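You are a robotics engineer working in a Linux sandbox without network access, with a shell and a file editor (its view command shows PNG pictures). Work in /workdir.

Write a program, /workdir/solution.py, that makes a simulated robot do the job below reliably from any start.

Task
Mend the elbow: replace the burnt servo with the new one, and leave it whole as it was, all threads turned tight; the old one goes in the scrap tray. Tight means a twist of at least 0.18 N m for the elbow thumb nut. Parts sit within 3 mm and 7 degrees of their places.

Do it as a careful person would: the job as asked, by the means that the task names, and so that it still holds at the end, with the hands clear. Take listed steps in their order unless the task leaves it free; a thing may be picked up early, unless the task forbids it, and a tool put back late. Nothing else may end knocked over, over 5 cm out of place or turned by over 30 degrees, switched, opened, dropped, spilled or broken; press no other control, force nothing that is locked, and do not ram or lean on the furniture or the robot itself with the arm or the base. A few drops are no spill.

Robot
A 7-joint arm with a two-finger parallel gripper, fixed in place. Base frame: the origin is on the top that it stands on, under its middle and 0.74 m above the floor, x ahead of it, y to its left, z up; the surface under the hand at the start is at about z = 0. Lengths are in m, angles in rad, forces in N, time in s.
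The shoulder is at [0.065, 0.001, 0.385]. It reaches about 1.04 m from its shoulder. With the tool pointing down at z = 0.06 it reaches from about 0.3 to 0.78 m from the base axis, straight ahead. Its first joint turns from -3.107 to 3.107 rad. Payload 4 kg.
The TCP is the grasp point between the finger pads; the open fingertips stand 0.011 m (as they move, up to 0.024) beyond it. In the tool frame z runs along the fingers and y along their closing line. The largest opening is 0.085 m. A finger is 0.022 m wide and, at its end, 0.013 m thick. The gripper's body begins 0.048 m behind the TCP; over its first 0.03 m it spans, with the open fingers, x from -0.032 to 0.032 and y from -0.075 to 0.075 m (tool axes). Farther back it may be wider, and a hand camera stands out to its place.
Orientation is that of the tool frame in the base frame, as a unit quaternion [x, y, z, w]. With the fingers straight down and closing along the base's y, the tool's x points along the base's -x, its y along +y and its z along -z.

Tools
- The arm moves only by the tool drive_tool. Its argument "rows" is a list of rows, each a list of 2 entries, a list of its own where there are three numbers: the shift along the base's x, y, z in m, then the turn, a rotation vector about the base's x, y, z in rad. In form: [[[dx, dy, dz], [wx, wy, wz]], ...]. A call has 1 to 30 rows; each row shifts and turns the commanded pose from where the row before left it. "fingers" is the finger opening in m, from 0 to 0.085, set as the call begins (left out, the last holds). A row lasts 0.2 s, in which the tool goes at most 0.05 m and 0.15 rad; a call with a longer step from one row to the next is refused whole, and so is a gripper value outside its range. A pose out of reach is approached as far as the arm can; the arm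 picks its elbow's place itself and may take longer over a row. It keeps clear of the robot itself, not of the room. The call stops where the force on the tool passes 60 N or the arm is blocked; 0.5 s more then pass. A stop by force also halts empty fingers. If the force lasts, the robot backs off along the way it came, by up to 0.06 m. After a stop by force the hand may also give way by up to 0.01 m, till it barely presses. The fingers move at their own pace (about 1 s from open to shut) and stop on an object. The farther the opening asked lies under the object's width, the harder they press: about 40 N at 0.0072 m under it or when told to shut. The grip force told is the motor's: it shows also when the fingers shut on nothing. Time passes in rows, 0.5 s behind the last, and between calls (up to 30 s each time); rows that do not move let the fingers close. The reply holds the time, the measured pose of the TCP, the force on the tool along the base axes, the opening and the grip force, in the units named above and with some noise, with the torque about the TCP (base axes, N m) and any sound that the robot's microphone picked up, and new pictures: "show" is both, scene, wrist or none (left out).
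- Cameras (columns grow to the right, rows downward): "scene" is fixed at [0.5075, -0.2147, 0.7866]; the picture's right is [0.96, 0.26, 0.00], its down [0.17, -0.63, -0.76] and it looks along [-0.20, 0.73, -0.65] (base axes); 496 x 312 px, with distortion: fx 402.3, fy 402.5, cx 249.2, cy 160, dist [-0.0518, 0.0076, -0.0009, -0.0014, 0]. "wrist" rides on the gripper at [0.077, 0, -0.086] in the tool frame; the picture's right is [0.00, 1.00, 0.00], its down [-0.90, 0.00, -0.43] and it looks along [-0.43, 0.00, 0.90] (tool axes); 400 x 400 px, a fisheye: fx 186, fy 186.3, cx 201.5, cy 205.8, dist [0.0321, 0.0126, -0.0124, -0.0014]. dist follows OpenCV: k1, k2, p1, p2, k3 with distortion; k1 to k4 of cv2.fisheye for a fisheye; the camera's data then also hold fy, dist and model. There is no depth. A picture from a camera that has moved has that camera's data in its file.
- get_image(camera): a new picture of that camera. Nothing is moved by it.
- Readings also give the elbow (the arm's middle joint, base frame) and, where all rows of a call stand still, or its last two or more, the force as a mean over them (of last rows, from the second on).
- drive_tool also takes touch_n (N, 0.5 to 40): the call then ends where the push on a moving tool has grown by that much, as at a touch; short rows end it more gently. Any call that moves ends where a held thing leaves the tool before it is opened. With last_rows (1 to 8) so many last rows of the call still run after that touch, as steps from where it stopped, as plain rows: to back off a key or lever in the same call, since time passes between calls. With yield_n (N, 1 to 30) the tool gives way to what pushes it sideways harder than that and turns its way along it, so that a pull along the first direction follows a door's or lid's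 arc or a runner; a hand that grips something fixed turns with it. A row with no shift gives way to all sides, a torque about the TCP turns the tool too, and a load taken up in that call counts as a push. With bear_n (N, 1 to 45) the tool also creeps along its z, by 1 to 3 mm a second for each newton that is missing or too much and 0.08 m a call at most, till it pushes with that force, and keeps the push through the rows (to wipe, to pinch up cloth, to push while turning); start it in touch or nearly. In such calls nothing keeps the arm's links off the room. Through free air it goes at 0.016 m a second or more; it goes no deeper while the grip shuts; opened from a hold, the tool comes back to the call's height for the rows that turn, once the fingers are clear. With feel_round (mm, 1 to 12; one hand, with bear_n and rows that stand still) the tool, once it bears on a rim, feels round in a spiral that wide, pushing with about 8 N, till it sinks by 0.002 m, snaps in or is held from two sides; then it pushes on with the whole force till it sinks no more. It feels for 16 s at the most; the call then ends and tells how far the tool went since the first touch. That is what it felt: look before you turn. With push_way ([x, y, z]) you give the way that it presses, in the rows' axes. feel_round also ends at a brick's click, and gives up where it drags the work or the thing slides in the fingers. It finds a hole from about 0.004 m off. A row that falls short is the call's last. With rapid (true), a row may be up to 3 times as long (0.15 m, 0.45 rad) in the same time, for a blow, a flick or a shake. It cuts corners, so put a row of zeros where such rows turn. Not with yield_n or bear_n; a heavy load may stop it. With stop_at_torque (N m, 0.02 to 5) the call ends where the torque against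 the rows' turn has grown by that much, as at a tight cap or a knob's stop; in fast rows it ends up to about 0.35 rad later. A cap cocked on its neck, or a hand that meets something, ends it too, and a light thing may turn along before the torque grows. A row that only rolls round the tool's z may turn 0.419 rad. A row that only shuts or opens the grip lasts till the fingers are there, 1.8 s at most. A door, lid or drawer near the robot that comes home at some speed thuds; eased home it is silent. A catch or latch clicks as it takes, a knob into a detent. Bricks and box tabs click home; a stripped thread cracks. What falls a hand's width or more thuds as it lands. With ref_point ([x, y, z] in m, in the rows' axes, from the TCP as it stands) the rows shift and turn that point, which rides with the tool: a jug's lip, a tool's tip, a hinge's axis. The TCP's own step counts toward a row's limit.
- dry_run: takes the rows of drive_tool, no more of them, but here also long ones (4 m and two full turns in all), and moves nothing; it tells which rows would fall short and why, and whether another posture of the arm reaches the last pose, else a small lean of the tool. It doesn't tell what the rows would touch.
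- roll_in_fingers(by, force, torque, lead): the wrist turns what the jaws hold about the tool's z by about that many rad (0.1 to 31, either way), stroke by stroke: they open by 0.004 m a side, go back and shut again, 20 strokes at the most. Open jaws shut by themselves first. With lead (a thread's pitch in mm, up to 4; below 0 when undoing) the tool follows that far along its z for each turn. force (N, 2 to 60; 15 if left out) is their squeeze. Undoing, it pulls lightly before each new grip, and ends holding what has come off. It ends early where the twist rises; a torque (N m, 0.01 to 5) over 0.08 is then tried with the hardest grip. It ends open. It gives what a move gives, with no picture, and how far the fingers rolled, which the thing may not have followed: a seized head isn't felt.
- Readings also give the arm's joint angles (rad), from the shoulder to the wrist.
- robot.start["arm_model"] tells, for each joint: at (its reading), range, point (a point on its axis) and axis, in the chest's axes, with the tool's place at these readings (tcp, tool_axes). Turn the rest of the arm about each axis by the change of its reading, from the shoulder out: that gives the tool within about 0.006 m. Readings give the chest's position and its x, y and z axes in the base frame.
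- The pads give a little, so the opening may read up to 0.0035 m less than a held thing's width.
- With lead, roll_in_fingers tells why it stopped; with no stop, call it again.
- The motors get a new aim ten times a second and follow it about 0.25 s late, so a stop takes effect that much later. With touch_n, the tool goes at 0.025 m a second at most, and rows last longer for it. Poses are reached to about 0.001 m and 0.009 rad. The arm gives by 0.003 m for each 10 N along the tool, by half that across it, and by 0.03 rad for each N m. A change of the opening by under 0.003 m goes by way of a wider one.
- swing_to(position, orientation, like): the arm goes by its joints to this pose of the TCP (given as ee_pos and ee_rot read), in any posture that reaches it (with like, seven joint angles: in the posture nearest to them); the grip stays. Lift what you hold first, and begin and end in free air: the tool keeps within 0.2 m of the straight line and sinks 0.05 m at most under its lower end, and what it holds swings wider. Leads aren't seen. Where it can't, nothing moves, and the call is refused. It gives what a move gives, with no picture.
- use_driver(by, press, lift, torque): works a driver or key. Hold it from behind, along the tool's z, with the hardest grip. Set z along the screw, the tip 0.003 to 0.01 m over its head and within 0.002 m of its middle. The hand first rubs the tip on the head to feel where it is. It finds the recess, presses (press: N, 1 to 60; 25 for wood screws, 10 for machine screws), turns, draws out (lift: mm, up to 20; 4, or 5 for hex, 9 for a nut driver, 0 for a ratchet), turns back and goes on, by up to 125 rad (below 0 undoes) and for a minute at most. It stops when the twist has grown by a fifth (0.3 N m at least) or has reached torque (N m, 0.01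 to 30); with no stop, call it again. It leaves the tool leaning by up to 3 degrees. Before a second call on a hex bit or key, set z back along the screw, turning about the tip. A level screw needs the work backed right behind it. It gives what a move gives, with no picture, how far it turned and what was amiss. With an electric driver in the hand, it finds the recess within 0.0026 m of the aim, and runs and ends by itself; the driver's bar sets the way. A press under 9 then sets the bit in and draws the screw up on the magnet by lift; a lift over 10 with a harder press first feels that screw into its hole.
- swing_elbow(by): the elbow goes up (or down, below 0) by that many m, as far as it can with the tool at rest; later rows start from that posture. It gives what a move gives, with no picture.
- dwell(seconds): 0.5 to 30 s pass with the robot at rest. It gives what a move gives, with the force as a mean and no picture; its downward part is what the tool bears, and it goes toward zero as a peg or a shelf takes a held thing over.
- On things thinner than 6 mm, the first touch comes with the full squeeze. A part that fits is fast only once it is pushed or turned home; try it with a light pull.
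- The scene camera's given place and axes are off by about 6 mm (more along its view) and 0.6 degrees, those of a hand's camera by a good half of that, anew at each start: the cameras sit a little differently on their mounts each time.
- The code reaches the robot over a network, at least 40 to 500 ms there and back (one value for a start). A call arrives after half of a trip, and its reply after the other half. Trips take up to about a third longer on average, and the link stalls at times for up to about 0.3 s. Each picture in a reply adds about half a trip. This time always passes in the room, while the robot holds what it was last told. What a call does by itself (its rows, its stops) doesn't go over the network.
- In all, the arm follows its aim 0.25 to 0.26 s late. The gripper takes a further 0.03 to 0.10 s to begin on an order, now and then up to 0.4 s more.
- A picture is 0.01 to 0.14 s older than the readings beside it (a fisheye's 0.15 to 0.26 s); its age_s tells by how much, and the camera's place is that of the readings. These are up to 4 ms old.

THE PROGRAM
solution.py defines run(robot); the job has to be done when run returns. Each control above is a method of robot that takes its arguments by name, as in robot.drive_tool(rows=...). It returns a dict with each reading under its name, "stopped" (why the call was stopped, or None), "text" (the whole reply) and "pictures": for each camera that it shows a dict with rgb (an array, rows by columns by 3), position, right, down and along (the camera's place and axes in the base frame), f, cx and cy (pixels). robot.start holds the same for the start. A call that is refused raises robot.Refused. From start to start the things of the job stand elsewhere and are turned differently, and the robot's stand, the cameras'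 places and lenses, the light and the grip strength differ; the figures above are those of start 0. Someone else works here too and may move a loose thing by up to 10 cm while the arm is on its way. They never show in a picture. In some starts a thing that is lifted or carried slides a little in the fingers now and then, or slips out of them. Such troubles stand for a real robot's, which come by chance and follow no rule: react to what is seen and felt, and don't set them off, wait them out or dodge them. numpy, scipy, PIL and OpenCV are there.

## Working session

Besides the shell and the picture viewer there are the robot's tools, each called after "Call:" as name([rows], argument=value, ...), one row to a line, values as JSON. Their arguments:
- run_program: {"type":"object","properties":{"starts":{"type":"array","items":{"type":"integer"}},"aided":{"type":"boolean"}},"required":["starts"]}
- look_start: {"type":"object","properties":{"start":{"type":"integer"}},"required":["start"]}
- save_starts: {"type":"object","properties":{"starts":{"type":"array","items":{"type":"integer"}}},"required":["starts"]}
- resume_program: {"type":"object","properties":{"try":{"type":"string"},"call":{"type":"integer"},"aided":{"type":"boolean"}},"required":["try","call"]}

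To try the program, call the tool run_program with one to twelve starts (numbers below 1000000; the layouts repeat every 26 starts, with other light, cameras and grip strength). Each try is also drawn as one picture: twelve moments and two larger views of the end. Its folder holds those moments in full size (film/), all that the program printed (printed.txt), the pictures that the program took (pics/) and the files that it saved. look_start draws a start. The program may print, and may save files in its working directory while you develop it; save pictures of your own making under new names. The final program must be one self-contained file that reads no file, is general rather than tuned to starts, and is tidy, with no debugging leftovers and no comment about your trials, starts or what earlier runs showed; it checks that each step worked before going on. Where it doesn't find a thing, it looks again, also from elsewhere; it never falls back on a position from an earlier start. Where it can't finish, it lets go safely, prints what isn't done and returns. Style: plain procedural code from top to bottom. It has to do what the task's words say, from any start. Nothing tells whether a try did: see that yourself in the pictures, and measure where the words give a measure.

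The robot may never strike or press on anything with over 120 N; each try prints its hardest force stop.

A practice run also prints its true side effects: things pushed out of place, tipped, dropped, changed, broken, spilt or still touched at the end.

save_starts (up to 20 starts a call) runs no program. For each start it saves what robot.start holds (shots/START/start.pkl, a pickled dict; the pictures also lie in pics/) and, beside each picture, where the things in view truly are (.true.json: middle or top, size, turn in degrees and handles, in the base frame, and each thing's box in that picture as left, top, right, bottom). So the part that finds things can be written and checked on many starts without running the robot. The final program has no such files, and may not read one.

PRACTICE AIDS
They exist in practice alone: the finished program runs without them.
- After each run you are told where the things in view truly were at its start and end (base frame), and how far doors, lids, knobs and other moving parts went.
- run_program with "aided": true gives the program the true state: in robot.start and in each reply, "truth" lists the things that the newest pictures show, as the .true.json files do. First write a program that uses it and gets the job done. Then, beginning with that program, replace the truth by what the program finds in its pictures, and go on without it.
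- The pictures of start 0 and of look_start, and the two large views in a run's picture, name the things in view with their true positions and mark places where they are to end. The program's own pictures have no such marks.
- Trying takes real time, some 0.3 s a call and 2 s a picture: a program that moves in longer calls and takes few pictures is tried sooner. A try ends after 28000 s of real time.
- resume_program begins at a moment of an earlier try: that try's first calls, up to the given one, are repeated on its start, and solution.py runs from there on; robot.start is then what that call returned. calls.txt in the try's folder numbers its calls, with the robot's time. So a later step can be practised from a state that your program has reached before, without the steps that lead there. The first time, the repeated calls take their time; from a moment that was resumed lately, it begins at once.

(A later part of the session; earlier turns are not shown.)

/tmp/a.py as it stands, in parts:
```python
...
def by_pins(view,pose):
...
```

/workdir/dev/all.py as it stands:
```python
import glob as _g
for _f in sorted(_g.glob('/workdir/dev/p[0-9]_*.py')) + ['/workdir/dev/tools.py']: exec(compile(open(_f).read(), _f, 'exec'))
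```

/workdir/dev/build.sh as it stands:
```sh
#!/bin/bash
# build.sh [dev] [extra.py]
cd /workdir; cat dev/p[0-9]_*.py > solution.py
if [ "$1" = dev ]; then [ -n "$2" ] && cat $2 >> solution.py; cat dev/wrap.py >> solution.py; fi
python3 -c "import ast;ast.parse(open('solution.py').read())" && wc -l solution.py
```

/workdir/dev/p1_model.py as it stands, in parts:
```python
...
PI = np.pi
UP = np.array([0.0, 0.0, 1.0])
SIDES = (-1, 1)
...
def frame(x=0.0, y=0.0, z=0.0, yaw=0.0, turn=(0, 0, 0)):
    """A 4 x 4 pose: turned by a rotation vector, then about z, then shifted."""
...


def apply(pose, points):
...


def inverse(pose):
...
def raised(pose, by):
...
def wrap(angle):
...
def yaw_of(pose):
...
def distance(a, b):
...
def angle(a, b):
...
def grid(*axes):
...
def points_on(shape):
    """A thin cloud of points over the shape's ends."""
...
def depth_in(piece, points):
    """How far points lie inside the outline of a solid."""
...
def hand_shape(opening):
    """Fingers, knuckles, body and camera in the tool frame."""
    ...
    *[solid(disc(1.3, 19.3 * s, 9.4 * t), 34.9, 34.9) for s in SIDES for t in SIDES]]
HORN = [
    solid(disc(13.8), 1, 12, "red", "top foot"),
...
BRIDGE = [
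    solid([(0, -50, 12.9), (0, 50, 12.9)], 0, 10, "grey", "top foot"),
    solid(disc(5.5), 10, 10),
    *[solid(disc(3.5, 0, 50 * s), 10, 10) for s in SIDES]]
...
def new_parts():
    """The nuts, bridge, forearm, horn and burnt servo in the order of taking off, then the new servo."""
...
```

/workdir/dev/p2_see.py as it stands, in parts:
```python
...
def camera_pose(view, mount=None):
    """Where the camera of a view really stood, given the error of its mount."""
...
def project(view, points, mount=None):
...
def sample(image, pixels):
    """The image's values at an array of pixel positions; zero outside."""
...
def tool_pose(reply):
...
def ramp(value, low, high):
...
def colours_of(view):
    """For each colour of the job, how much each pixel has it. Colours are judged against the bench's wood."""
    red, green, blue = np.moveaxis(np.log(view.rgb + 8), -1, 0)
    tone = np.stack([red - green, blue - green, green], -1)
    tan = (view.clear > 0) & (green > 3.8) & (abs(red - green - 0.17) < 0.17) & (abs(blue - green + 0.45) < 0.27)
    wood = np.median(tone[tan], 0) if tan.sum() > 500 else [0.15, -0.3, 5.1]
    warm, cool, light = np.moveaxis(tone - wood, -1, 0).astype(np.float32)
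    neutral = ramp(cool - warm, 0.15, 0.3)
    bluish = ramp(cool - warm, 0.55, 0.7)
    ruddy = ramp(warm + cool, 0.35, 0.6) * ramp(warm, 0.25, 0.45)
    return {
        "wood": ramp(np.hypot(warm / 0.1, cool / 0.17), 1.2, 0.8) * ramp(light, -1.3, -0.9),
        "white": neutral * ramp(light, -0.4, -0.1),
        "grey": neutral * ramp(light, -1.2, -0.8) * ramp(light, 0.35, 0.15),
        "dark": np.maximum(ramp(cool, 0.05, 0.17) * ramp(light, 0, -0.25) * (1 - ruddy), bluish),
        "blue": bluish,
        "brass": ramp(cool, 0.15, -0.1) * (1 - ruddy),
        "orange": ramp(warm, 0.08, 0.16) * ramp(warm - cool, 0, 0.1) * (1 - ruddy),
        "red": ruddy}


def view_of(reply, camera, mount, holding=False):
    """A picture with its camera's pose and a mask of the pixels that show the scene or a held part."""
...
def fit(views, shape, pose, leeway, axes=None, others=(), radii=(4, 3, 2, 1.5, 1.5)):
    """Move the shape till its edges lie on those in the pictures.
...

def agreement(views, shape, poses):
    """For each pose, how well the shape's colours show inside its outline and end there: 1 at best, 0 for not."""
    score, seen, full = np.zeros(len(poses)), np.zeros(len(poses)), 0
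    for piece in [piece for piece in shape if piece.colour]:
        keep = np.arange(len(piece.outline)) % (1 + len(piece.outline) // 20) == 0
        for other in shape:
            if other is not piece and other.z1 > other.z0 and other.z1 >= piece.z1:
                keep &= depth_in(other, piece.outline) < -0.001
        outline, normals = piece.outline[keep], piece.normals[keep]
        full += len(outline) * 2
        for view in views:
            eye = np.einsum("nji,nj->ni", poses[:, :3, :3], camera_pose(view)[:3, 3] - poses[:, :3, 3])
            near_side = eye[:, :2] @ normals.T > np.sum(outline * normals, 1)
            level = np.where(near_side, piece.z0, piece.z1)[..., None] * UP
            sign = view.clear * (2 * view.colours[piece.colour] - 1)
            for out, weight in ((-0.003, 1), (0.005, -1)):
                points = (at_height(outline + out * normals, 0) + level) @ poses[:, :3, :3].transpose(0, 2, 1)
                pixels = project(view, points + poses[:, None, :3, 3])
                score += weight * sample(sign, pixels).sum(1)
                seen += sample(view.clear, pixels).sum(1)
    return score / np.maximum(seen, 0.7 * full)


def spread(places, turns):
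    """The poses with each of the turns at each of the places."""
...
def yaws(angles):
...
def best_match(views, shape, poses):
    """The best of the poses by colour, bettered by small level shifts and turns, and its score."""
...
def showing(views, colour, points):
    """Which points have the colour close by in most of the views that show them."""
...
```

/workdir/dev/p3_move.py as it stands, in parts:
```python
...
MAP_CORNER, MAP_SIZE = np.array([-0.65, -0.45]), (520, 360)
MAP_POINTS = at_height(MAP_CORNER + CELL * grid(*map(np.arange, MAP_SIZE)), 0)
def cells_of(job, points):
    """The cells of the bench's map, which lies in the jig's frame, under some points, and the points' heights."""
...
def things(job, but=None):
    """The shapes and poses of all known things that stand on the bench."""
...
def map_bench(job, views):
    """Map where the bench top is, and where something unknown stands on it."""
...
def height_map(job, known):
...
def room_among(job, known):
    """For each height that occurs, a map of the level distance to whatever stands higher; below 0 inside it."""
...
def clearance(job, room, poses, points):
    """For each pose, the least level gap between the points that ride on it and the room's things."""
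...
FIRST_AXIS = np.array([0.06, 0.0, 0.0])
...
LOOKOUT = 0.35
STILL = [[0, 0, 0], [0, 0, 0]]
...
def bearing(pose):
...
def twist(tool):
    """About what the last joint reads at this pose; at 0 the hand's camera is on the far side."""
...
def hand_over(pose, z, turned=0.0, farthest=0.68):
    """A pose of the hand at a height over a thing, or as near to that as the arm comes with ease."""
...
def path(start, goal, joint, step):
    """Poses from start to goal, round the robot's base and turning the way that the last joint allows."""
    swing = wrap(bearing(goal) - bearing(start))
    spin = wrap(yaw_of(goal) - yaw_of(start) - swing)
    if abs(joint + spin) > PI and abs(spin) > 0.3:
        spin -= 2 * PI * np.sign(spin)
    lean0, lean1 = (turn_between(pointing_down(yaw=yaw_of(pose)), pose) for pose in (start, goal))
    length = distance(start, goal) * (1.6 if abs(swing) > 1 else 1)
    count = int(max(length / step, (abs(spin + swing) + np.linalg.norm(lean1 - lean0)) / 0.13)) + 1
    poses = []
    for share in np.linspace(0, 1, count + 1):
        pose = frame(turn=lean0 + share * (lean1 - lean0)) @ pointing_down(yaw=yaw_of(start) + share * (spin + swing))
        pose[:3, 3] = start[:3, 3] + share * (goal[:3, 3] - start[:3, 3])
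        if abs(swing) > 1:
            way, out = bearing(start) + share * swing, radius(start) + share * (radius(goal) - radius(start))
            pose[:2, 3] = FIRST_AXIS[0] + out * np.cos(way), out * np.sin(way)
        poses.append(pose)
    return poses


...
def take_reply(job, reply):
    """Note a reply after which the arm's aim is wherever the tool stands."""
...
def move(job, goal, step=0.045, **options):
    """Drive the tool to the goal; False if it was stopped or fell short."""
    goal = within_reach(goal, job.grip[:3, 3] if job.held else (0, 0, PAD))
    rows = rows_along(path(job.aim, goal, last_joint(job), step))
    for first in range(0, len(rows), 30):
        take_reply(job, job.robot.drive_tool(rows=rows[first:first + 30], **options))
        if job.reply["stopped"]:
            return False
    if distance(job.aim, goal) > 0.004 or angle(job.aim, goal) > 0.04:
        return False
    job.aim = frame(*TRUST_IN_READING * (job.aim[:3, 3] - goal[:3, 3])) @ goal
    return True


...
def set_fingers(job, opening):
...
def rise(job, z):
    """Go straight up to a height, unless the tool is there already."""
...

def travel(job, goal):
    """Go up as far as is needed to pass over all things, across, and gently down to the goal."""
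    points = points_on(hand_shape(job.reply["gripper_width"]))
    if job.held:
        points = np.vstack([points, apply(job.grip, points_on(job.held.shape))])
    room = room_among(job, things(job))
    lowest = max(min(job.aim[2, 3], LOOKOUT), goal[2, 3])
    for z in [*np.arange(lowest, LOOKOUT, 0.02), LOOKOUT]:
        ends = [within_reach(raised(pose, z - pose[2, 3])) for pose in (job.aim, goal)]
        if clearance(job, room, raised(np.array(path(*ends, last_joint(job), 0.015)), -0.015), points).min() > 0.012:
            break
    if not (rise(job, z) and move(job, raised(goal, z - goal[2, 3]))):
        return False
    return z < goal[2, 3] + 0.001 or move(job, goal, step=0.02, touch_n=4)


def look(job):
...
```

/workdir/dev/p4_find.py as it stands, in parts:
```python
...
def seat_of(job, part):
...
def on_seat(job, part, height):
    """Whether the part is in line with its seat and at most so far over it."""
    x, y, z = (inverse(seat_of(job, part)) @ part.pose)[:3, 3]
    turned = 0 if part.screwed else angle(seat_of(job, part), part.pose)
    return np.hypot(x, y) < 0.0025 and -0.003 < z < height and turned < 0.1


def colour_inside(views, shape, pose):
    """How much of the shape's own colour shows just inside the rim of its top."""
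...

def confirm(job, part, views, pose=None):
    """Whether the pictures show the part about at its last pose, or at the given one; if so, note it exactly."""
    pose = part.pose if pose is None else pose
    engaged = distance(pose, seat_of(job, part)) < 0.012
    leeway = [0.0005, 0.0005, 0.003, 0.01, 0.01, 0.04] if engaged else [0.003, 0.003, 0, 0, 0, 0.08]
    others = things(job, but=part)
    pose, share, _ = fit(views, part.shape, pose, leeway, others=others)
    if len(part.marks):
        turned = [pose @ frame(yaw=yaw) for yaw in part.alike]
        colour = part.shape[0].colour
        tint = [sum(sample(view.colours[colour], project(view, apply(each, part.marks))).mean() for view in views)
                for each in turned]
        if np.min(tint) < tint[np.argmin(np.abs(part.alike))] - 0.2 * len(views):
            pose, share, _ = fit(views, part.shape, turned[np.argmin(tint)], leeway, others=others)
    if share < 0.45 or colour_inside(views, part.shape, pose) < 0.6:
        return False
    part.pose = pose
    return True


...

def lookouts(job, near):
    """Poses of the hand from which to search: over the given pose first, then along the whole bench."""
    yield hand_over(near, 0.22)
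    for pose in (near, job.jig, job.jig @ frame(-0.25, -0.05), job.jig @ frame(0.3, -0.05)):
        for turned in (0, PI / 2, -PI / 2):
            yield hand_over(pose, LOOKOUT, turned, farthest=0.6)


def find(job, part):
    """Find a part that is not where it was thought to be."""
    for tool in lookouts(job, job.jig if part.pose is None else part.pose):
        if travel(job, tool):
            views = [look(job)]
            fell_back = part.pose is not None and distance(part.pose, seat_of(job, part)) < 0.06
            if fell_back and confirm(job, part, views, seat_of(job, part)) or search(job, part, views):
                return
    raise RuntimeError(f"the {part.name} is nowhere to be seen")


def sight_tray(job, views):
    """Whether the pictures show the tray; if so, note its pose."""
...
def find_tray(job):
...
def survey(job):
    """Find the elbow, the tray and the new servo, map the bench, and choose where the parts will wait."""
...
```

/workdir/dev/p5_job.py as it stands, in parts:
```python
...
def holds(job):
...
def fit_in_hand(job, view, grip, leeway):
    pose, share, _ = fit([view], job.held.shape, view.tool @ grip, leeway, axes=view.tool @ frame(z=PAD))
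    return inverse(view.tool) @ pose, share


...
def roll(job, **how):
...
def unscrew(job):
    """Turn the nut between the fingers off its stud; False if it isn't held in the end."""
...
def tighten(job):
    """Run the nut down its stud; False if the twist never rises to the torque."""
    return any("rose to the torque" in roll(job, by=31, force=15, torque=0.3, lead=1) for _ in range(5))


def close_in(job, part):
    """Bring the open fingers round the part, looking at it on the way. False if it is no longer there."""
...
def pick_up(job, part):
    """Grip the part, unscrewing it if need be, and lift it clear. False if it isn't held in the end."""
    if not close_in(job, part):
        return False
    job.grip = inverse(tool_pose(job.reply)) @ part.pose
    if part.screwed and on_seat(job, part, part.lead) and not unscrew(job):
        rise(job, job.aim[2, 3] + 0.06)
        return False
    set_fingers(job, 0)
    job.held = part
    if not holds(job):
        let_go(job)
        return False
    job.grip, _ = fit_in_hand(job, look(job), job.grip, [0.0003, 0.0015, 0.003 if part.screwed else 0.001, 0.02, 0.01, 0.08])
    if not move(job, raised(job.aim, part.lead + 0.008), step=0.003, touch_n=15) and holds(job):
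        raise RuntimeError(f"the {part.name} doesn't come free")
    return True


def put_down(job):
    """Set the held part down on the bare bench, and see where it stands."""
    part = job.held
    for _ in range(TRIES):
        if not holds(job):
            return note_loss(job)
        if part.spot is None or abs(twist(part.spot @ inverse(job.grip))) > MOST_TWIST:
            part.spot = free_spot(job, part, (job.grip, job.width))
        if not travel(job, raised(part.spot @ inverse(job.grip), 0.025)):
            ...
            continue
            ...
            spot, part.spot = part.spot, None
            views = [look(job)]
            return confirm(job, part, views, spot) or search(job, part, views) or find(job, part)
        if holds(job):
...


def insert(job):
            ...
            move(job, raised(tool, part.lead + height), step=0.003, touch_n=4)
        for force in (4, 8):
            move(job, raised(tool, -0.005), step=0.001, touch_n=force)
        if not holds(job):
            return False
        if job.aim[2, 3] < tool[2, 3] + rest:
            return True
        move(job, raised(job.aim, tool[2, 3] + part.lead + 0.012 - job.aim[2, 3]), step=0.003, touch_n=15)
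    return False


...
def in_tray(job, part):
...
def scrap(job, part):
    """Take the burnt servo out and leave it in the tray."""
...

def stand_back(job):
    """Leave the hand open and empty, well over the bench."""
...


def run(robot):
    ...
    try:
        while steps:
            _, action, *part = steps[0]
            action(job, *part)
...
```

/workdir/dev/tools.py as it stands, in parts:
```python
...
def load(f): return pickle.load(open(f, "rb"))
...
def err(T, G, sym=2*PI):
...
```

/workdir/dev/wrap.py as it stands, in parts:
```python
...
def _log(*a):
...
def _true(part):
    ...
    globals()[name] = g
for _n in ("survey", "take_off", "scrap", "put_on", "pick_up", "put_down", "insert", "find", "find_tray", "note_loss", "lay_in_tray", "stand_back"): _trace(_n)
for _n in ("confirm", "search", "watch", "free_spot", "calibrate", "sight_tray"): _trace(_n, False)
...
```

```bash
cd /workdir && cp -r dev /tmp/dev_018 && python3 - <<'EOF'
import re
def sub(f,a,b):
    s=open(f).read(); assert s.count(a)==1,(f,a,s.count(a)); open(f,'w').write(s.replace(a,b))
sub('dev/p2_see.py','ruddy = ramp(warm + cool, 0.35, 0.6) * ramp(warm, 0.25, 0.45)','ruddy = ramp(warm + cool, 0.33, 0.5) * ramp(warm, 0.15, 0.3)')
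sub('dev/p2_see.py','''def agreement(''','''def by_pins(view, pose):
    """The horn's pose, turned so that the picture is mirrored about each pin; for pins seen one behind the other."""
    eye = camera_pose(view)[:3, 3]
    offsets, turn = np.arange(-50, 51) * 0.0001, 0
    for side in SIDES:
        line = apply(pose, grid([0], [PIN * side], np.linspace(0.014, 0.021, 8)))
        across = np.cross(line[-1] - eye, pose[:3, 2])
        if abs(across @ pose[:3, 0]) < 0.9 * np.linalg.norm(across):
            return pose
        strips = sample(view.rgb, project(view, line[:, None] + offsets[:, None] * pose[:3, 0]))
        windows = np.lib.stride_tricks.sliding_window_view(strips, 61, 1)
        skew = np.sum((windows - windows[..., ::-1]) ** 2, (0, 2, 3)) / windows.var(3).sum((0, 2))
        turn -= side * offsets[30 + np.argmin(skew)] / (2 * PIN)
    return pose @ frame(yaw=turn)


def agreement(''')
sub('dev/p1_model.py','''HORN = [''','''PIN = 0.009
HORN = [''')
# moving
sub('dev/p3_move.py','''    spin = wrap(yaw_of(goal) - yaw_of(start) - swing)
    if abs(joint + spin) > PI and abs(spin) > 0.3:
        spin -= 2 * PI * np.sign(spin)
''','''    spin = twist(goal) - joint - wrap(twist(start) - joint)
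    spin = wrap(spin) if abs(wrap(spin)) < 0.3 else spin
''')
sub('dev/p3_move.py','distance(job.aim, goal) > 0.004 or angle(job.aim, goal) > 0.04','distance(job.aim, goal) > 0.008 or angle(job.aim, goal) > 0.05')
sub('dev/p3_move.py','''def travel(job, goal):''','''def lift_elbow(job):
    """Bring the arm's elbow back on top; it drifts sideways while the hand turns."""
    if abs(apply(inverse(frame(*FIRST_AXIS, yaw=bearing(job.aim))), job.reply["elbow"])[1]) > 0.1:
        take_reply(job, job.robot.swing_elbow(by=0.3))


def travel(job, goal):''')
sub('dev/p3_move.py','''    if not (rise(job, z) and move(job, raised(goal, z - goal[2, 3]))):
        return False
''','''    for pose in (raised(job.aim, max(z - job.aim[2, 3], 0)), raised(goal, z - goal[2, 3])):
        if not move(job, pose):
            return False
        lift_elbow(job)
''')
# finding
s=open('dev/p4_find.py').read()
a=s.index('def confirm('); b=s.index('def lookouts(')
s=s[:a]+'''def measure(job, part, views, pose):
    """The part's exact pose near the given one, and the share of its edges that the pictures bear out."""
    engaged = distance(pose, seat_of(job, part)) < 0.012
    leeway = [0.0005, 0.0005, 0.003, 0.01, 0.01, 0.04] if engaged else [0.003, 0.003, 0, 0, 0, 0.08]
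    others = things(job, but=part)
    pose, share, _ = fit(views, part.shape, pose, leeway, others=others)
    if len(part.marks):
        turned = [pose @ frame(yaw=yaw) for yaw in part.alike]
        colour = part.shape[0].colour
        tint = [sum(sample(view.colours[colour], project(view, apply(each, part.marks))).mean() for view in views)
                for each in turned]
        if np.min(tint) < tint[np.argmin(np.abs(part.alike))] - 0.2 * len(views):
            pose, share, _ = fit(views, part.shape, turned[np.argmin(tint)], leeway, others=others)
    if part.shape is HORN:
        pose = by_pins(views[-1], pose)
    return pose, share * (colour_inside(views, part.shape, pose) > 0.4)


def confirm(job, part, views, pose=None):
    """Whether the pictures show the part about at its last pose, or at the given one; if so, note it exactly."""
    pose, share = measure(job, part, views, part.pose if pose is None else pose)
    if share > 0.43:
        part.pose = pose
    return share > 0.43


def places_for(job, part, within):
    """Where the part could stand: on the bench or on a low thing, within a distance of its last pose."""
    floors = height_map(job, things(job, but=part)).ravel()
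    if part.pose is None:
        floors[(job.unknown.ravel() > 0) & (job.unknown.ravel() < 0.21)] = 0
    every_other = np.all(grid(*map(np.arange, MAP_SIZE)) % 2 == 0, 1)
    places = apply(job.jig, (MAP_POINTS + floors[:, None] * UP)[every_other & (job.margin.ravel() > 0) & (floors < 0.03)])
    for other in job.parts:
        if other.pose is not None and other is part:
            places = places[np.linalg.norm(places[:, :2] - part.pose[:2, 3], axis=1) < within]
        elif other.pose is not None:
            places = places[depth_in(other.shape[0], apply(inverse(other.pose), places)) < -0.008]
    return places


def search(job, part, views, within=0.15):
    """Whether the pictures show the part standing upright somewhere; if so, note the pose that they bear out best."""
    places = places_for(job, part, within)
    places = places[showing(views, part.shape[0].colour, places + part.shape[0].z1 / 2 * UP)]
    turns = [0] if part.screwed or part.shape is HORN else np.arange(0, 2 * PI, PI / 15)
    was = 0 if part.pose is None else yaw_of(part.pose)
    best = 0.55
    for _ in range(4):
        pose, score = best_match(views, part.shape, spread(places, yaws(was + np.array(turns))))
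        if score < 0.5:
            break
        places = places[np.linalg.norm(places - pose[:3, 3], axis=1) > 0.015]
        if part.shape is BRIDGE and abs(wrap(yaw_of(pose) - was)) > PI / 2:
            pose = pose @ frame(yaw=PI)
        pose, share = measure(job, part, views, pose)
        if share > best:
            part.pose, best = pose, share
    return best > 0.55


'''+s[b:]
s=s.replace('''    for tool in lookouts(job, job.jig if part.pose is None else part.pose):
        if travel(job, tool):
            views = [look(job)]
            fell_back = part.pose is not None and distance(part.pose, seat_of(job, part)) < 0.06
            if fell_back and confirm(job, part, views, seat_of(job, part)) or search(job, part, views):
                return
''','''    for count, tool in enumerate(lookouts(job, job.jig if part.pose is None else part.pose)):
        if travel(job, tool):
            views = [look(job)]
            fell_back = part.pose is not None and distance(part.pose, seat_of(job, part)) < 0.06
            if fell_back and confirm(job, part, views, seat_of(job, part)):
                return
            if search(job, part, views, within=0.15 if count < 4 else 1):
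                return
''')
s=s.replace('-0.003 < z < height and turned < 0.1','-0.005 < z < height and turned < 0.06')
open('dev/p4_find.py','w').write(s)
sub('dev/p5_job.py','''    return inverse(view.tool) @ pose, share''','''    return inverse(view.tool) @ (by_pins(view, pose) if job.held.shape is HORN else pose), share''')
sub('dev/p5_job.py','''        for force in (4, 8):
            move(job, raised(tool, -0.005), step=0.001, touch_n=force)
        if not holds(job):
            return False
        if job.aim[2, 3] < tool[2, 3] + rest:
            return True
''','''        lowest = job.aim[2, 3]
        for force in (4, 8):
            move(job, raised(tool, -0.005), step=0.001, touch_n=force)
            lowest = min(lowest, job.aim[2, 3])
        if not holds(job):
            return False
        if lowest < tool[2, 3] + rest:
            return True
''')
sub('dev/p5_job.py','''                views = [look(job)]
                return sight_tray(job, views) and search(job, part, views)''','''                views = [look(job)]
                return sight_tray(job, views) and (confirm(job, part, views) or search(job, part, views))''')
sub('dev/p5_job.py','''    job.grip, _ = fit_in_hand(job, look(job), job.grip, [0.0003, 0.0015, 0.003 if part.screwed else 0.001, 0.02, 0.01, 0.08])''','''    job.grip, _ = fit_in_hand(job, look(job), job.grip, [0.0003, 0.0015, 0.003 if threaded else 0.001, 0.02, 0.01, 0.08])''')
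sub('dev/p5_job.py','''    if part.screwed and on_seat(job, part, part.lead) and not unscrew(job):''','''    threaded = part.screwed and on_seat(job, part, part.lead)
    if threaded and not unscrew(job):''')
EOF
cat > /tmp/c.py <<'EOF'
exec(open('dev/all.py').read())
for run in sorted(glob.glob("runs/018_*")+glob.glob("runs/014_*")):
    sv=load(run+"/survey.pkl"); job=SimpleNamespace(**sv)
    ns=job.parts[-1]; P=ns.pose; ns.pose=None
    for p in job.parts: p.spot=None
    fs=sorted(glob.glob(run+"/c*.pkl"))[1:7]
    views=[view_of(load(f),"wrist",job.mount) for f in fs]
    tray=job.tray; job.tray=None; map_bench(job,views); job.tray=tray
    r,c,_=cells_of(job,P[:3,3]); t=time.time()
    ok=search(job,ns,views[:3]); print(run,job.unknown[r,c],ok,err(ns.pose,P) if ok else "", "%.1f"%(time.time()-t))
EOF
python3 /tmp/c.py
```

```text
runs/014_start5 0.125 True [-0.  0.  0.  0.] 13.6
runs/014_start6 0.125 True [-0.  0.  0.  0.] 11.5
runs/018_start0 0.125 True [0. 0. 0. 0.] 18.9
runs/018_start14 0.125 True [0. 0. 0. 0.] 8.1
runs/018_start15 0.125 True [ 0.1 -0.1  0.  -1. ] 12.2
runs/018_start16 0.125 True [0. 0. 0. 0.] 13.5
runs/018_start18 0.125 True [0. 0. 0. 0.] 7.1
runs/018_start24 0.125 True [0. 0. 0. 0.] 6.9
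```

```bash
cd /workdir && ls runs/018_start16/c*.pkl | tail -1 && tail -4 runs/018_start16/calls.txt | cut -c1-150 && C=$(ls runs/018_start16/c*.pkl | tail -1 | sed -E 's/.*c([0-9]+).pkl/\1/') && python3 dev/mkresume.py 018_start16 $C dev/x2.py && dev/build.sh dev dev/extra.py
```

```text
runs/018_start16/c281.pkl
279 1241.3 s drive_tool
280 1243.0 s drive_tool
281 1243.9 s drive_tool
282 1245.2 s drive_tool
1297 solution.py
```

Call:
resume_program(try="018_start16", call=281, aided=true)

```text
start 16: the program ran to its end; ended at 1174 s after 152 calls; force stops 0; side effects: el nut0 on the floor; picture: runs/019_start16/film.png
truly, at the start (base frame, m): new servo middle [0.244, 0.388, 0.022], turned -54.0 degrees; forearm link middle [0.411, 0.346, 0.083], turned 45.0 degrees; bearing bridge middle [0.365, 0.3, 0.089], turned 45.0 degrees; elbow thumb nut middle [0.4, 0.264, 0.102], turned 45.0 degrees; elbow thumb nut middle [0.33, 0.335, 0.102], turned 45.0 degrees; burnt servo middle [0.357, 0.292, 0.044], turned 45.0 degrees; scrap top [0.538, 0.549, 0.004], turned 53.0 degrees; elbow leaflet middle [0.096, 0.533, 0.133], turned 53.0 degrees
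truly, at the end (base frame, m): new servo middle [0.358, 0.292, 0.044], turned 45.0 degrees; forearm link middle [0.411, 0.347, 0.083], turned 46.0 degrees; bearing bridge middle [0.366, 0.3, 0.089], turned 45.0 degrees; elbow thumb nut middle [0.566, 0.374, 0.008], turned -142.0 degrees; burnt servo middle [0.536, 0.553, 0.026], turned 53.0 degrees; scrap top [0.538, 0.549, 0.004], turned 53.0 degrees; elbow leaflet middle [0.096, 0.533, 0.133], turned 53.0 degrees
calls 433 cpu 10
```

```bash
cd /workdir && cat > dev/extra.py <<'EOF'
def run(robot):
    job = SimpleNamespace(robot=robot, parts=new_parts(), mount=np.zeros(6), jig=None, tray=None, held=None)
    take_reply(job, robot.start)
    survey(job)
    for part, limits in zip(job.parts[:2], ((), (0.4, 0.5, 0.65, 0.8, 1.1, 1.5))):
        close_in(job, part)
        _log("LOOSE", roll(job, by=-7, force=25, torque=0.6, lead=-1)[-300:].replace("\n", " | "))
        _log("TIGHT", tighten(job), job.reply["text"][-300:].replace("\n", " | "))
        def state(tag):
            r = job.robot.drive_tool(rows=[STILL] * 4, show="wrist")
            _log(tag, "hand yaw %.1f" % np.degrees(yaw_of(tool_pose(r))), r["wrist_torque"], _true(part))
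        state("T0")
        if not limits:
            set_fingers(job, 0); set_fingers(job, 0)
            state("T0")
            for k in range(9):
                job.robot.drive_tool(rows=[[[0, 0, 0], [0, 0, -0.004]]] * 3)
                state("TIGHTEN")
            for k in range(22):
                job.robot.drive_tool(rows=[[[0, 0, 0], [0, 0, 0.004]]] * 3)
                state("UNDO")
        for t in limits:
            _log("LIMIT", t, roll(job, by=3, force=15, torque=t, lead=1)[-300:].replace("\n", " | "))
            state("AFTER")
        take_reply(job, job.robot.drive_tool(rows=[STILL], fingers=0.045))
        rise(job, 0.2)
EOF
dev/build.sh dev dev/extra.py
```

```text
1288 solution.py
```

Call:
run_program(starts=[16], aided=true)

```text
start 16: the program ran to its end; ended at 488 s after 125 calls; force stops 0; side effects: none; picture: runs/020_start16/film.png
truly, at the start (base frame, m): new servo middle [0.244, 0.388, 0.022], turned -54.0 degrees; forearm link middle [0.411, 0.346, 0.083], turned 45.0 degrees; bearing bridge middle [0.365, 0.3, 0.089], turned 45.0 degrees; elbow thumb nut middle [0.4, 0.264, 0.102], turned 45.0 degrees; elbow thumb nut middle [0.33, 0.335, 0.102], turned 45.0 degrees; burnt servo middle [0.357, 0.292, 0.044], turned 45.0 degrees; scrap top [0.538, 0.549, 0.004], turned 53.0 degrees; elbow leaflet middle [0.096, 0.533, 0.133], turned 53.0 degrees
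truly, at the end (base frame, m): new servo middle [0.244, 0.388, 0.022], turned -54.0 degrees; forearm link middle [0.411, 0.346, 0.083], turned 45.0 degrees; bearing bridge middle [0.365, 0.3, 0.089], turned 45.0 degrees; elbow thumb nut middle [0.4, 0.264, 0.102], turned 36.0 degrees; elbow thumb nut middle [0.33, 0.335, 0.102], turned 4.0 degrees; burnt servo middle [0.357, 0.292, 0.044], turned 45.0 degrees; scrap top [0.538, 0.549, 0.004], turned 53.0 degrees; elbow leaflet middle [0.096, 0.533, 0.133], turned 53.0 degrees; scrap tray middle [0.538, 0.549, 0.018], turned 53.0 degrees
calls 125 cpu 50
```

```bash
cd /workdir && grep -E "LOOSE|TIGHT|UNDO|LIMIT|AFTER|T0|roll_" runs/020_start16/log.txt | sed -E 's/ t0.0\) tilt 0//; s/joint angles.*chest axes[^|]*\|//' | cut -c1-330
```

```text
#29 t125 roll_ 0 {'by': -7, 'force': 25, 'torque': 0.6, 'lead': -1} (-1.3 -50.2 121.7 y-139.0 t0.3) F [-0.2, -0.7, -0.7] w42.0 q7 0.68 el 0.70  mean force: [-0.04, -0.07, 0.08] | fingers rolled: -6.999 | strokes: 4
LOOSE t_torque: [-0.02, 0.0, 0.02] | gripper_width: 0.042 | grip_force: 0.1 |  fingers rolled: -6.999 | strokes: 4
#30 t158 roll_ 0 {'by': 31, 'force': 15, 'torque': 0.3, 'lead': 1} (-0.5 -49.6 120.4 y28.0 t0.4) F [0.0, 0.6, -0.4] w42.1 q7 -1.83 el 0.68 STOP the twist at the wrist rose to the torque asked for mean force: [-0.08, -0.15, -0.01] | fingers rolled: 7.016 | strokes: 4
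TIGHT True 0 |  fingers rolled: 7.016 | strokes: 4 | stopped: the twist at the wrist rose to the torque asked for
T0 hand yaw 73.2 [0.01, 0.01, 0.0] TRUE (-1.5 -50.1 94.5 y-18.2
T0 hand yaw 73.2 [-0.09, -0.2, 0.16] TRUE (-1.5 -50.1 94.5 y-18.2
TIGHTEN hand yaw 72.5 [-0.03, -0.17, 0.1] TRUE (-1.5 -50.1 94.5 y-18.2
TIGHTEN hand yaw 71.9 [0.06, -0.17, -0.04] TRUE (-1.5 -50.1 94.5 y-19.2
TIGHTEN hand yaw 71.0 [0.11, 0.21, 0.0] TRUE (-1.5 -50.1 94.5 y-19.2
TIGHTEN hand yaw 70.4 [-0.03, -0.23, 0.12] TRUE (-1.5 -50.1 94.5 y-19.2
TIGHTEN hand yaw 69.7 [0.11, -0.04, -0.16] TRUE (-1.5 -50.1 94.5 y-20.2
TIGHTEN hand yaw 69.0 [0.08, 0.15, -0.12] TRUE (-1.5 -50.1 94.5 y-20.2
TIGHTEN hand yaw 68.2 [0.02, 0.11, 0.2] TRUE (-1.5 -50.1 94.5 y-21.2
TIGHTEN hand yaw 67.7 [0.13, 0.13, -0.13] TRUE (-1.5 -50.1 94.5 y-21.2
TIGHTEN hand yaw 67.2 [-0.13, -0.28, 0.13] TRUE (-1.5 -50.1 94.5 y-21.2
UNDO hand yaw 67.6 [-0.01, -0.02, -0.1] TRUE (-1.5 -50.1 94.5 y-21.2
UNDO hand yaw 68.2 [-0.05, -0.11, -0.08] TRUE (-1.5 -50.1 94.5 y-21.2
UNDO hand yaw 68.7 [0.16, 0.19, -0.15] TRUE (-1.5 -50.1 94.5 y-21.2
UNDO hand yaw 69.4 [-0.12, -0.22, 0.0] TRUE (-1.5 -50.1 94.5 y-20.2
UNDO hand yaw 70.0 [-0.13, -0.1, 0.12] TRUE (-1.5 -50.1 94.5 y-20.2
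UNDO hand yaw 70.6 [-0.06, -0.04, -0.01] TRUE (-1.5 -50.1 94.5 y-20.2
UNDO hand yaw 71.7 [0.07, 0.22, -0.13] TRUE (-1.5 -50.1 94.5 y-19.2
UNDO hand yaw 72.2 [0.13, 0.25, -0.08] TRUE (-1.5 -50.1 94.5 y-18.2
UNDO hand yaw 72.8 [-0.02, -0.14, -0.15] TRUE (-1.5 -50.1 94.5 y-18.2
UNDO hand yaw 73.9 [0.12, 0.3, -0.1] TRUE (-1.5 -50.1 94.5 y-17.2
UNDO hand yaw 74.3 [0.1, 0.3, 0.01] TRUE (-1.5 -50.1 94.5 y-16.2
UNDO hand yaw 74.8 [-0.09, -0.23, -0.09] TRUE (-1.5 -50.1 94.5 y-16.2
UNDO hand yaw 75.6 [-0.09, -0.27, -0.04] TRUE (-1.5 -50.1 94.5 y-15.2
UNDO hand yaw 76.4 [0.12, 0.14, -0.11] TRUE (-1.5 -50.1 94.5 y-14.2
UNDO hand yaw 77.1 [-0.06, -0.2, 0.04] TRUE (-1.5 -50.1 94.5 y-14.2
UNDO hand yaw 77.9 [0.1, 0.22, 0.01] TRUE (-1.5 -50.1 94.5 y-13.2
UNDO hand yaw 78.4 [0.03, 0.1, 0.05] TRUE (-1.5 -50.1 94.5 y-12.2
UNDO hand yaw 79.2 [0.05, 0.05, -0.08] TRUE (-1.5 -50.1 94.5 y-12.2
UNDO hand yaw 79.9 [0.16, 0.17, -0.13] TRUE (-1.5 -50.1 94.5 y-11.2
UNDO hand yaw 80.3 [-0.08, -0.26, 0.13] TRUE (-1.5 -50.1 94.5 y-10.2
UNDO hand yaw 81.2 [0.09, 0.16, -0.12] TRUE (-1.5 -50.1 94.5 y-9.2
UNDO hand yaw 81.8 [0.11, 0.21, -0.04] TRUE (-1.5 -50.1 94.5 y-9.2
#109 t315 roll_ 0 {'by': -7, 'force': 25, 'torque': 0.6, 'lead': -1} (-0.6 50.2 120.8 y-138.6 t0.0) F [0.8, -0.3, -0.6] w41.4 q7 0.24 el 0.69  mean force: [0.09, -0.04, -0.35] | fingers rolled: -6.999 | strokes: 4
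LOOSE orque: [0.0, 0.02, -0.03] | gripper_width: 0.0414 | grip_force: 0.1 |  fingers rolled: -6.999 | strokes: 4
#110 t356 roll_ 0 {'by': 31, 'force': 15, 'torque': 0.3, 'lead': 1} (-0.6 49.8 120.7 y142.0 t0.2) F [0.3, 0.7, -0.6] w41.7 q7 -0.71 el 0.70 STOP the twist at the wrist rose to the torque asked for mean force: [-0.03, 0.22, 0.14] | fingers rolled: 7.505 | strokes: 5
TIGHT True .1 |  fingers rolled: 7.505 | strokes: 5 | stopped: the twist at the wrist rose to the torque asked for
T0 hand yaw -172.9 [0.0, 0.04, 0.03] TRUE (-0.6 49.6 94.5 y-23.2
#112 t369 roll_ 0 {'by': 3, 'force': 15, 'torque': 0.4, 'lead': 1} (-0.3 49.2 120.8 y126.2 t0.1) F [-0.3, 0.0, -0.1] w41.4 q7 -0.90 el 0.70 STOP the twist at the wrist rose to the torque asked for mean force: [-0.15, -0.06, 0.15] | fingers rolled: 0.122 | strokes: 2
LIMIT 0.4 0.1 |  fingers rolled: 0.122 | strokes: 2 | stopped: the twist at the wrist rose to the torque asked for
AFTER hand yaw 171.4 [0.02, -0.01, 0.01] TRUE (-0.6 49.6 94.5 y-34.2
#114 t390 roll_ 0 {'by': 3, 'force': 15, 'torque': 0.5, 'lead': 1} (-0.9 49.9 121.2 y75.3 t0.2) F [0.3, -0.3, 0.9] w41.4 q7 -1.52 el 0.70  mean force: [0.2, 0.01, 0.08] | fingers rolled: 3.002 | strokes: 3
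LIMIT 0.5 _torque: [0.0, 0.03, -0.01] | gripper_width: 0.0414 | grip_force: 0.1 |  fingers rolled: 3.002 | strokes: 3
AFTER hand yaw 120.4 [0.02, 0.02, 0.0] TRUE (-0.6 49.6 94.5 y-36.2
#116 t411 roll_ 0 {'by': 3, 'force': 15, 'torque': 0.65, 'lead': 1} (-0.5 50.2 121.4 y23.8 t0.2) F [0.3, 0.1, -0.1] w40.4 q7 -2.19 el 0.68  mean force: [0.04, -0.06, 0.0] | fingers rolled: 3.002 | strokes: 3
LIMIT 0.65 torque: [0.05, -0.01, 0.05] | gripper_width: 0.0404 | grip_force: 0.2 |  fingers rolled: 3.002 | strokes: 3
AFTER hand yaw 69.0 [-0.04, 0.0, -0.02] TRUE (-0.6 49.6 94.5 y-38.2
#118 t439 roll_ 0 {'by': 3, 'force': 15, 'torque': 0.8, 'lead': 1} (-0.8 50.2 121.2 y32.9 t0.3) F [-0.2, -0.4, 0.2] w40.7 q7 -2.07 el 0.69  mean force: [0.07, -0.23, 0.23] | fingers rolled: 3.002 | strokes: 3
LIMIT 0.8 ue: [-0.02, -0.02, -0.03] | gripper_width: 0.0407 | grip_force: 0.1 |  fingers rolled: 3.002 | strokes: 3
AFTER hand yaw 78.1 [0.01, -0.02, 0.0] TRUE (-0.6 49.6 94.5 y-39.2
#120 t458 roll_ 0 {'by': 3, 'force': 15, 'torque': 1.1, 'lead': 1} (-0.9 50.2 121.8 y-18.9 t0.6) F [0.5, -0.6, 0.6] w40.4 q7 -2.79 el 0.66  mean force: [0.11, -0.1, 0.15] | fingers rolled: 3.002 | strokes: 2
LIMIT 1.1 torque: [0.0, 0.01, -0.02] | gripper_width: 0.0404 | grip_force: 0.0 |  fingers rolled: 3.002 | strokes: 2
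AFTER hand yaw 26.2 [0.03, 0.0, 0.02] TRUE (-0.6 49.6 94.5 y-40.2
#122 t484 roll_ 0 {'by': 3, 'force': 15, 'torque': 1.5, 'lead': 1} (-1.2 50.1 122.6 y-10.4 t0.6) F [1.1, -0.2, 0.3] w40.4 q7 -2.67 el 0.67  mean force: [-0.03, -0.01, 0.06] | fingers rolled: 3.002 | strokes: 3
LIMIT 1.5 que: [0.04, 0.02, -0.04] | gripper_width: 0.0404 | grip_force: 0.0 |  fingers rolled: 3.002 | strokes: 3
AFTER hand yaw 34.8 [0.01, 0.01, -0.01] TRUE (-0.6 49.6 94.5 y-41.2
```

```bash
cd /workdir && python3 - <<'EOF'
def sub(f,a,b):
    s=open(f).read(); assert s.count(a)==1,(f,a,s.count(a)); open(f,'w').write(s.replace(a,b))
sub('dev/p5_job.py','''    """Run the nut down its stud; False if the twist never rises to the torque."""
    return any("rose to the torque" in roll(job, by=31, force=15, torque=0.3, lead=1) for _ in range(5))
''','''    """Run the nut down its stud and give it a last firm turn; False if the twist never rises."""
    if not any("rose to the torque" in roll(job, by=31, force=15, torque=0.25, lead=1) for _ in range(4)):
        return False
    roll(job, by=1, force=15, torque=0.33, lead=1)
    return True
''')
sub('dev/p4_find.py','''    yield hand_over(near, 0.22)
''','''    close = hand_over(near, 0.22)
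    room = clearance(job, room_among(job, things(job)), raised(close, -0.03), points_on(hand_shape(0.085)))[0]
    yield close if room > 0.02 else hand_over(near, LOOKOUT)
''')
sub('dev/p5_job.py','''def stand_back(job):''','''def check_tray(job, part):
    """See that the burnt servo still lies in the tray, and put it back if not."""
    find_tray(job)
    if not confirm(job, part, [look(job)]):
        find(job, part)
    if not in_tray(job, part):
        scrap(job, part)


def stand_back(job):''')
sub('dev/p5_job.py','''    try:
        while steps:''','''    steps += [("check the scrap tray", check_tray, burnt_servo)]
    try:
        while steps:''')
sub('dev/wrap.py','"lay_in_tray", "stand_back"','"lay_in_tray", "check_tray", "stand_back"')
EOF
dev/build.sh dev
```

```text
1277 solution.py
```

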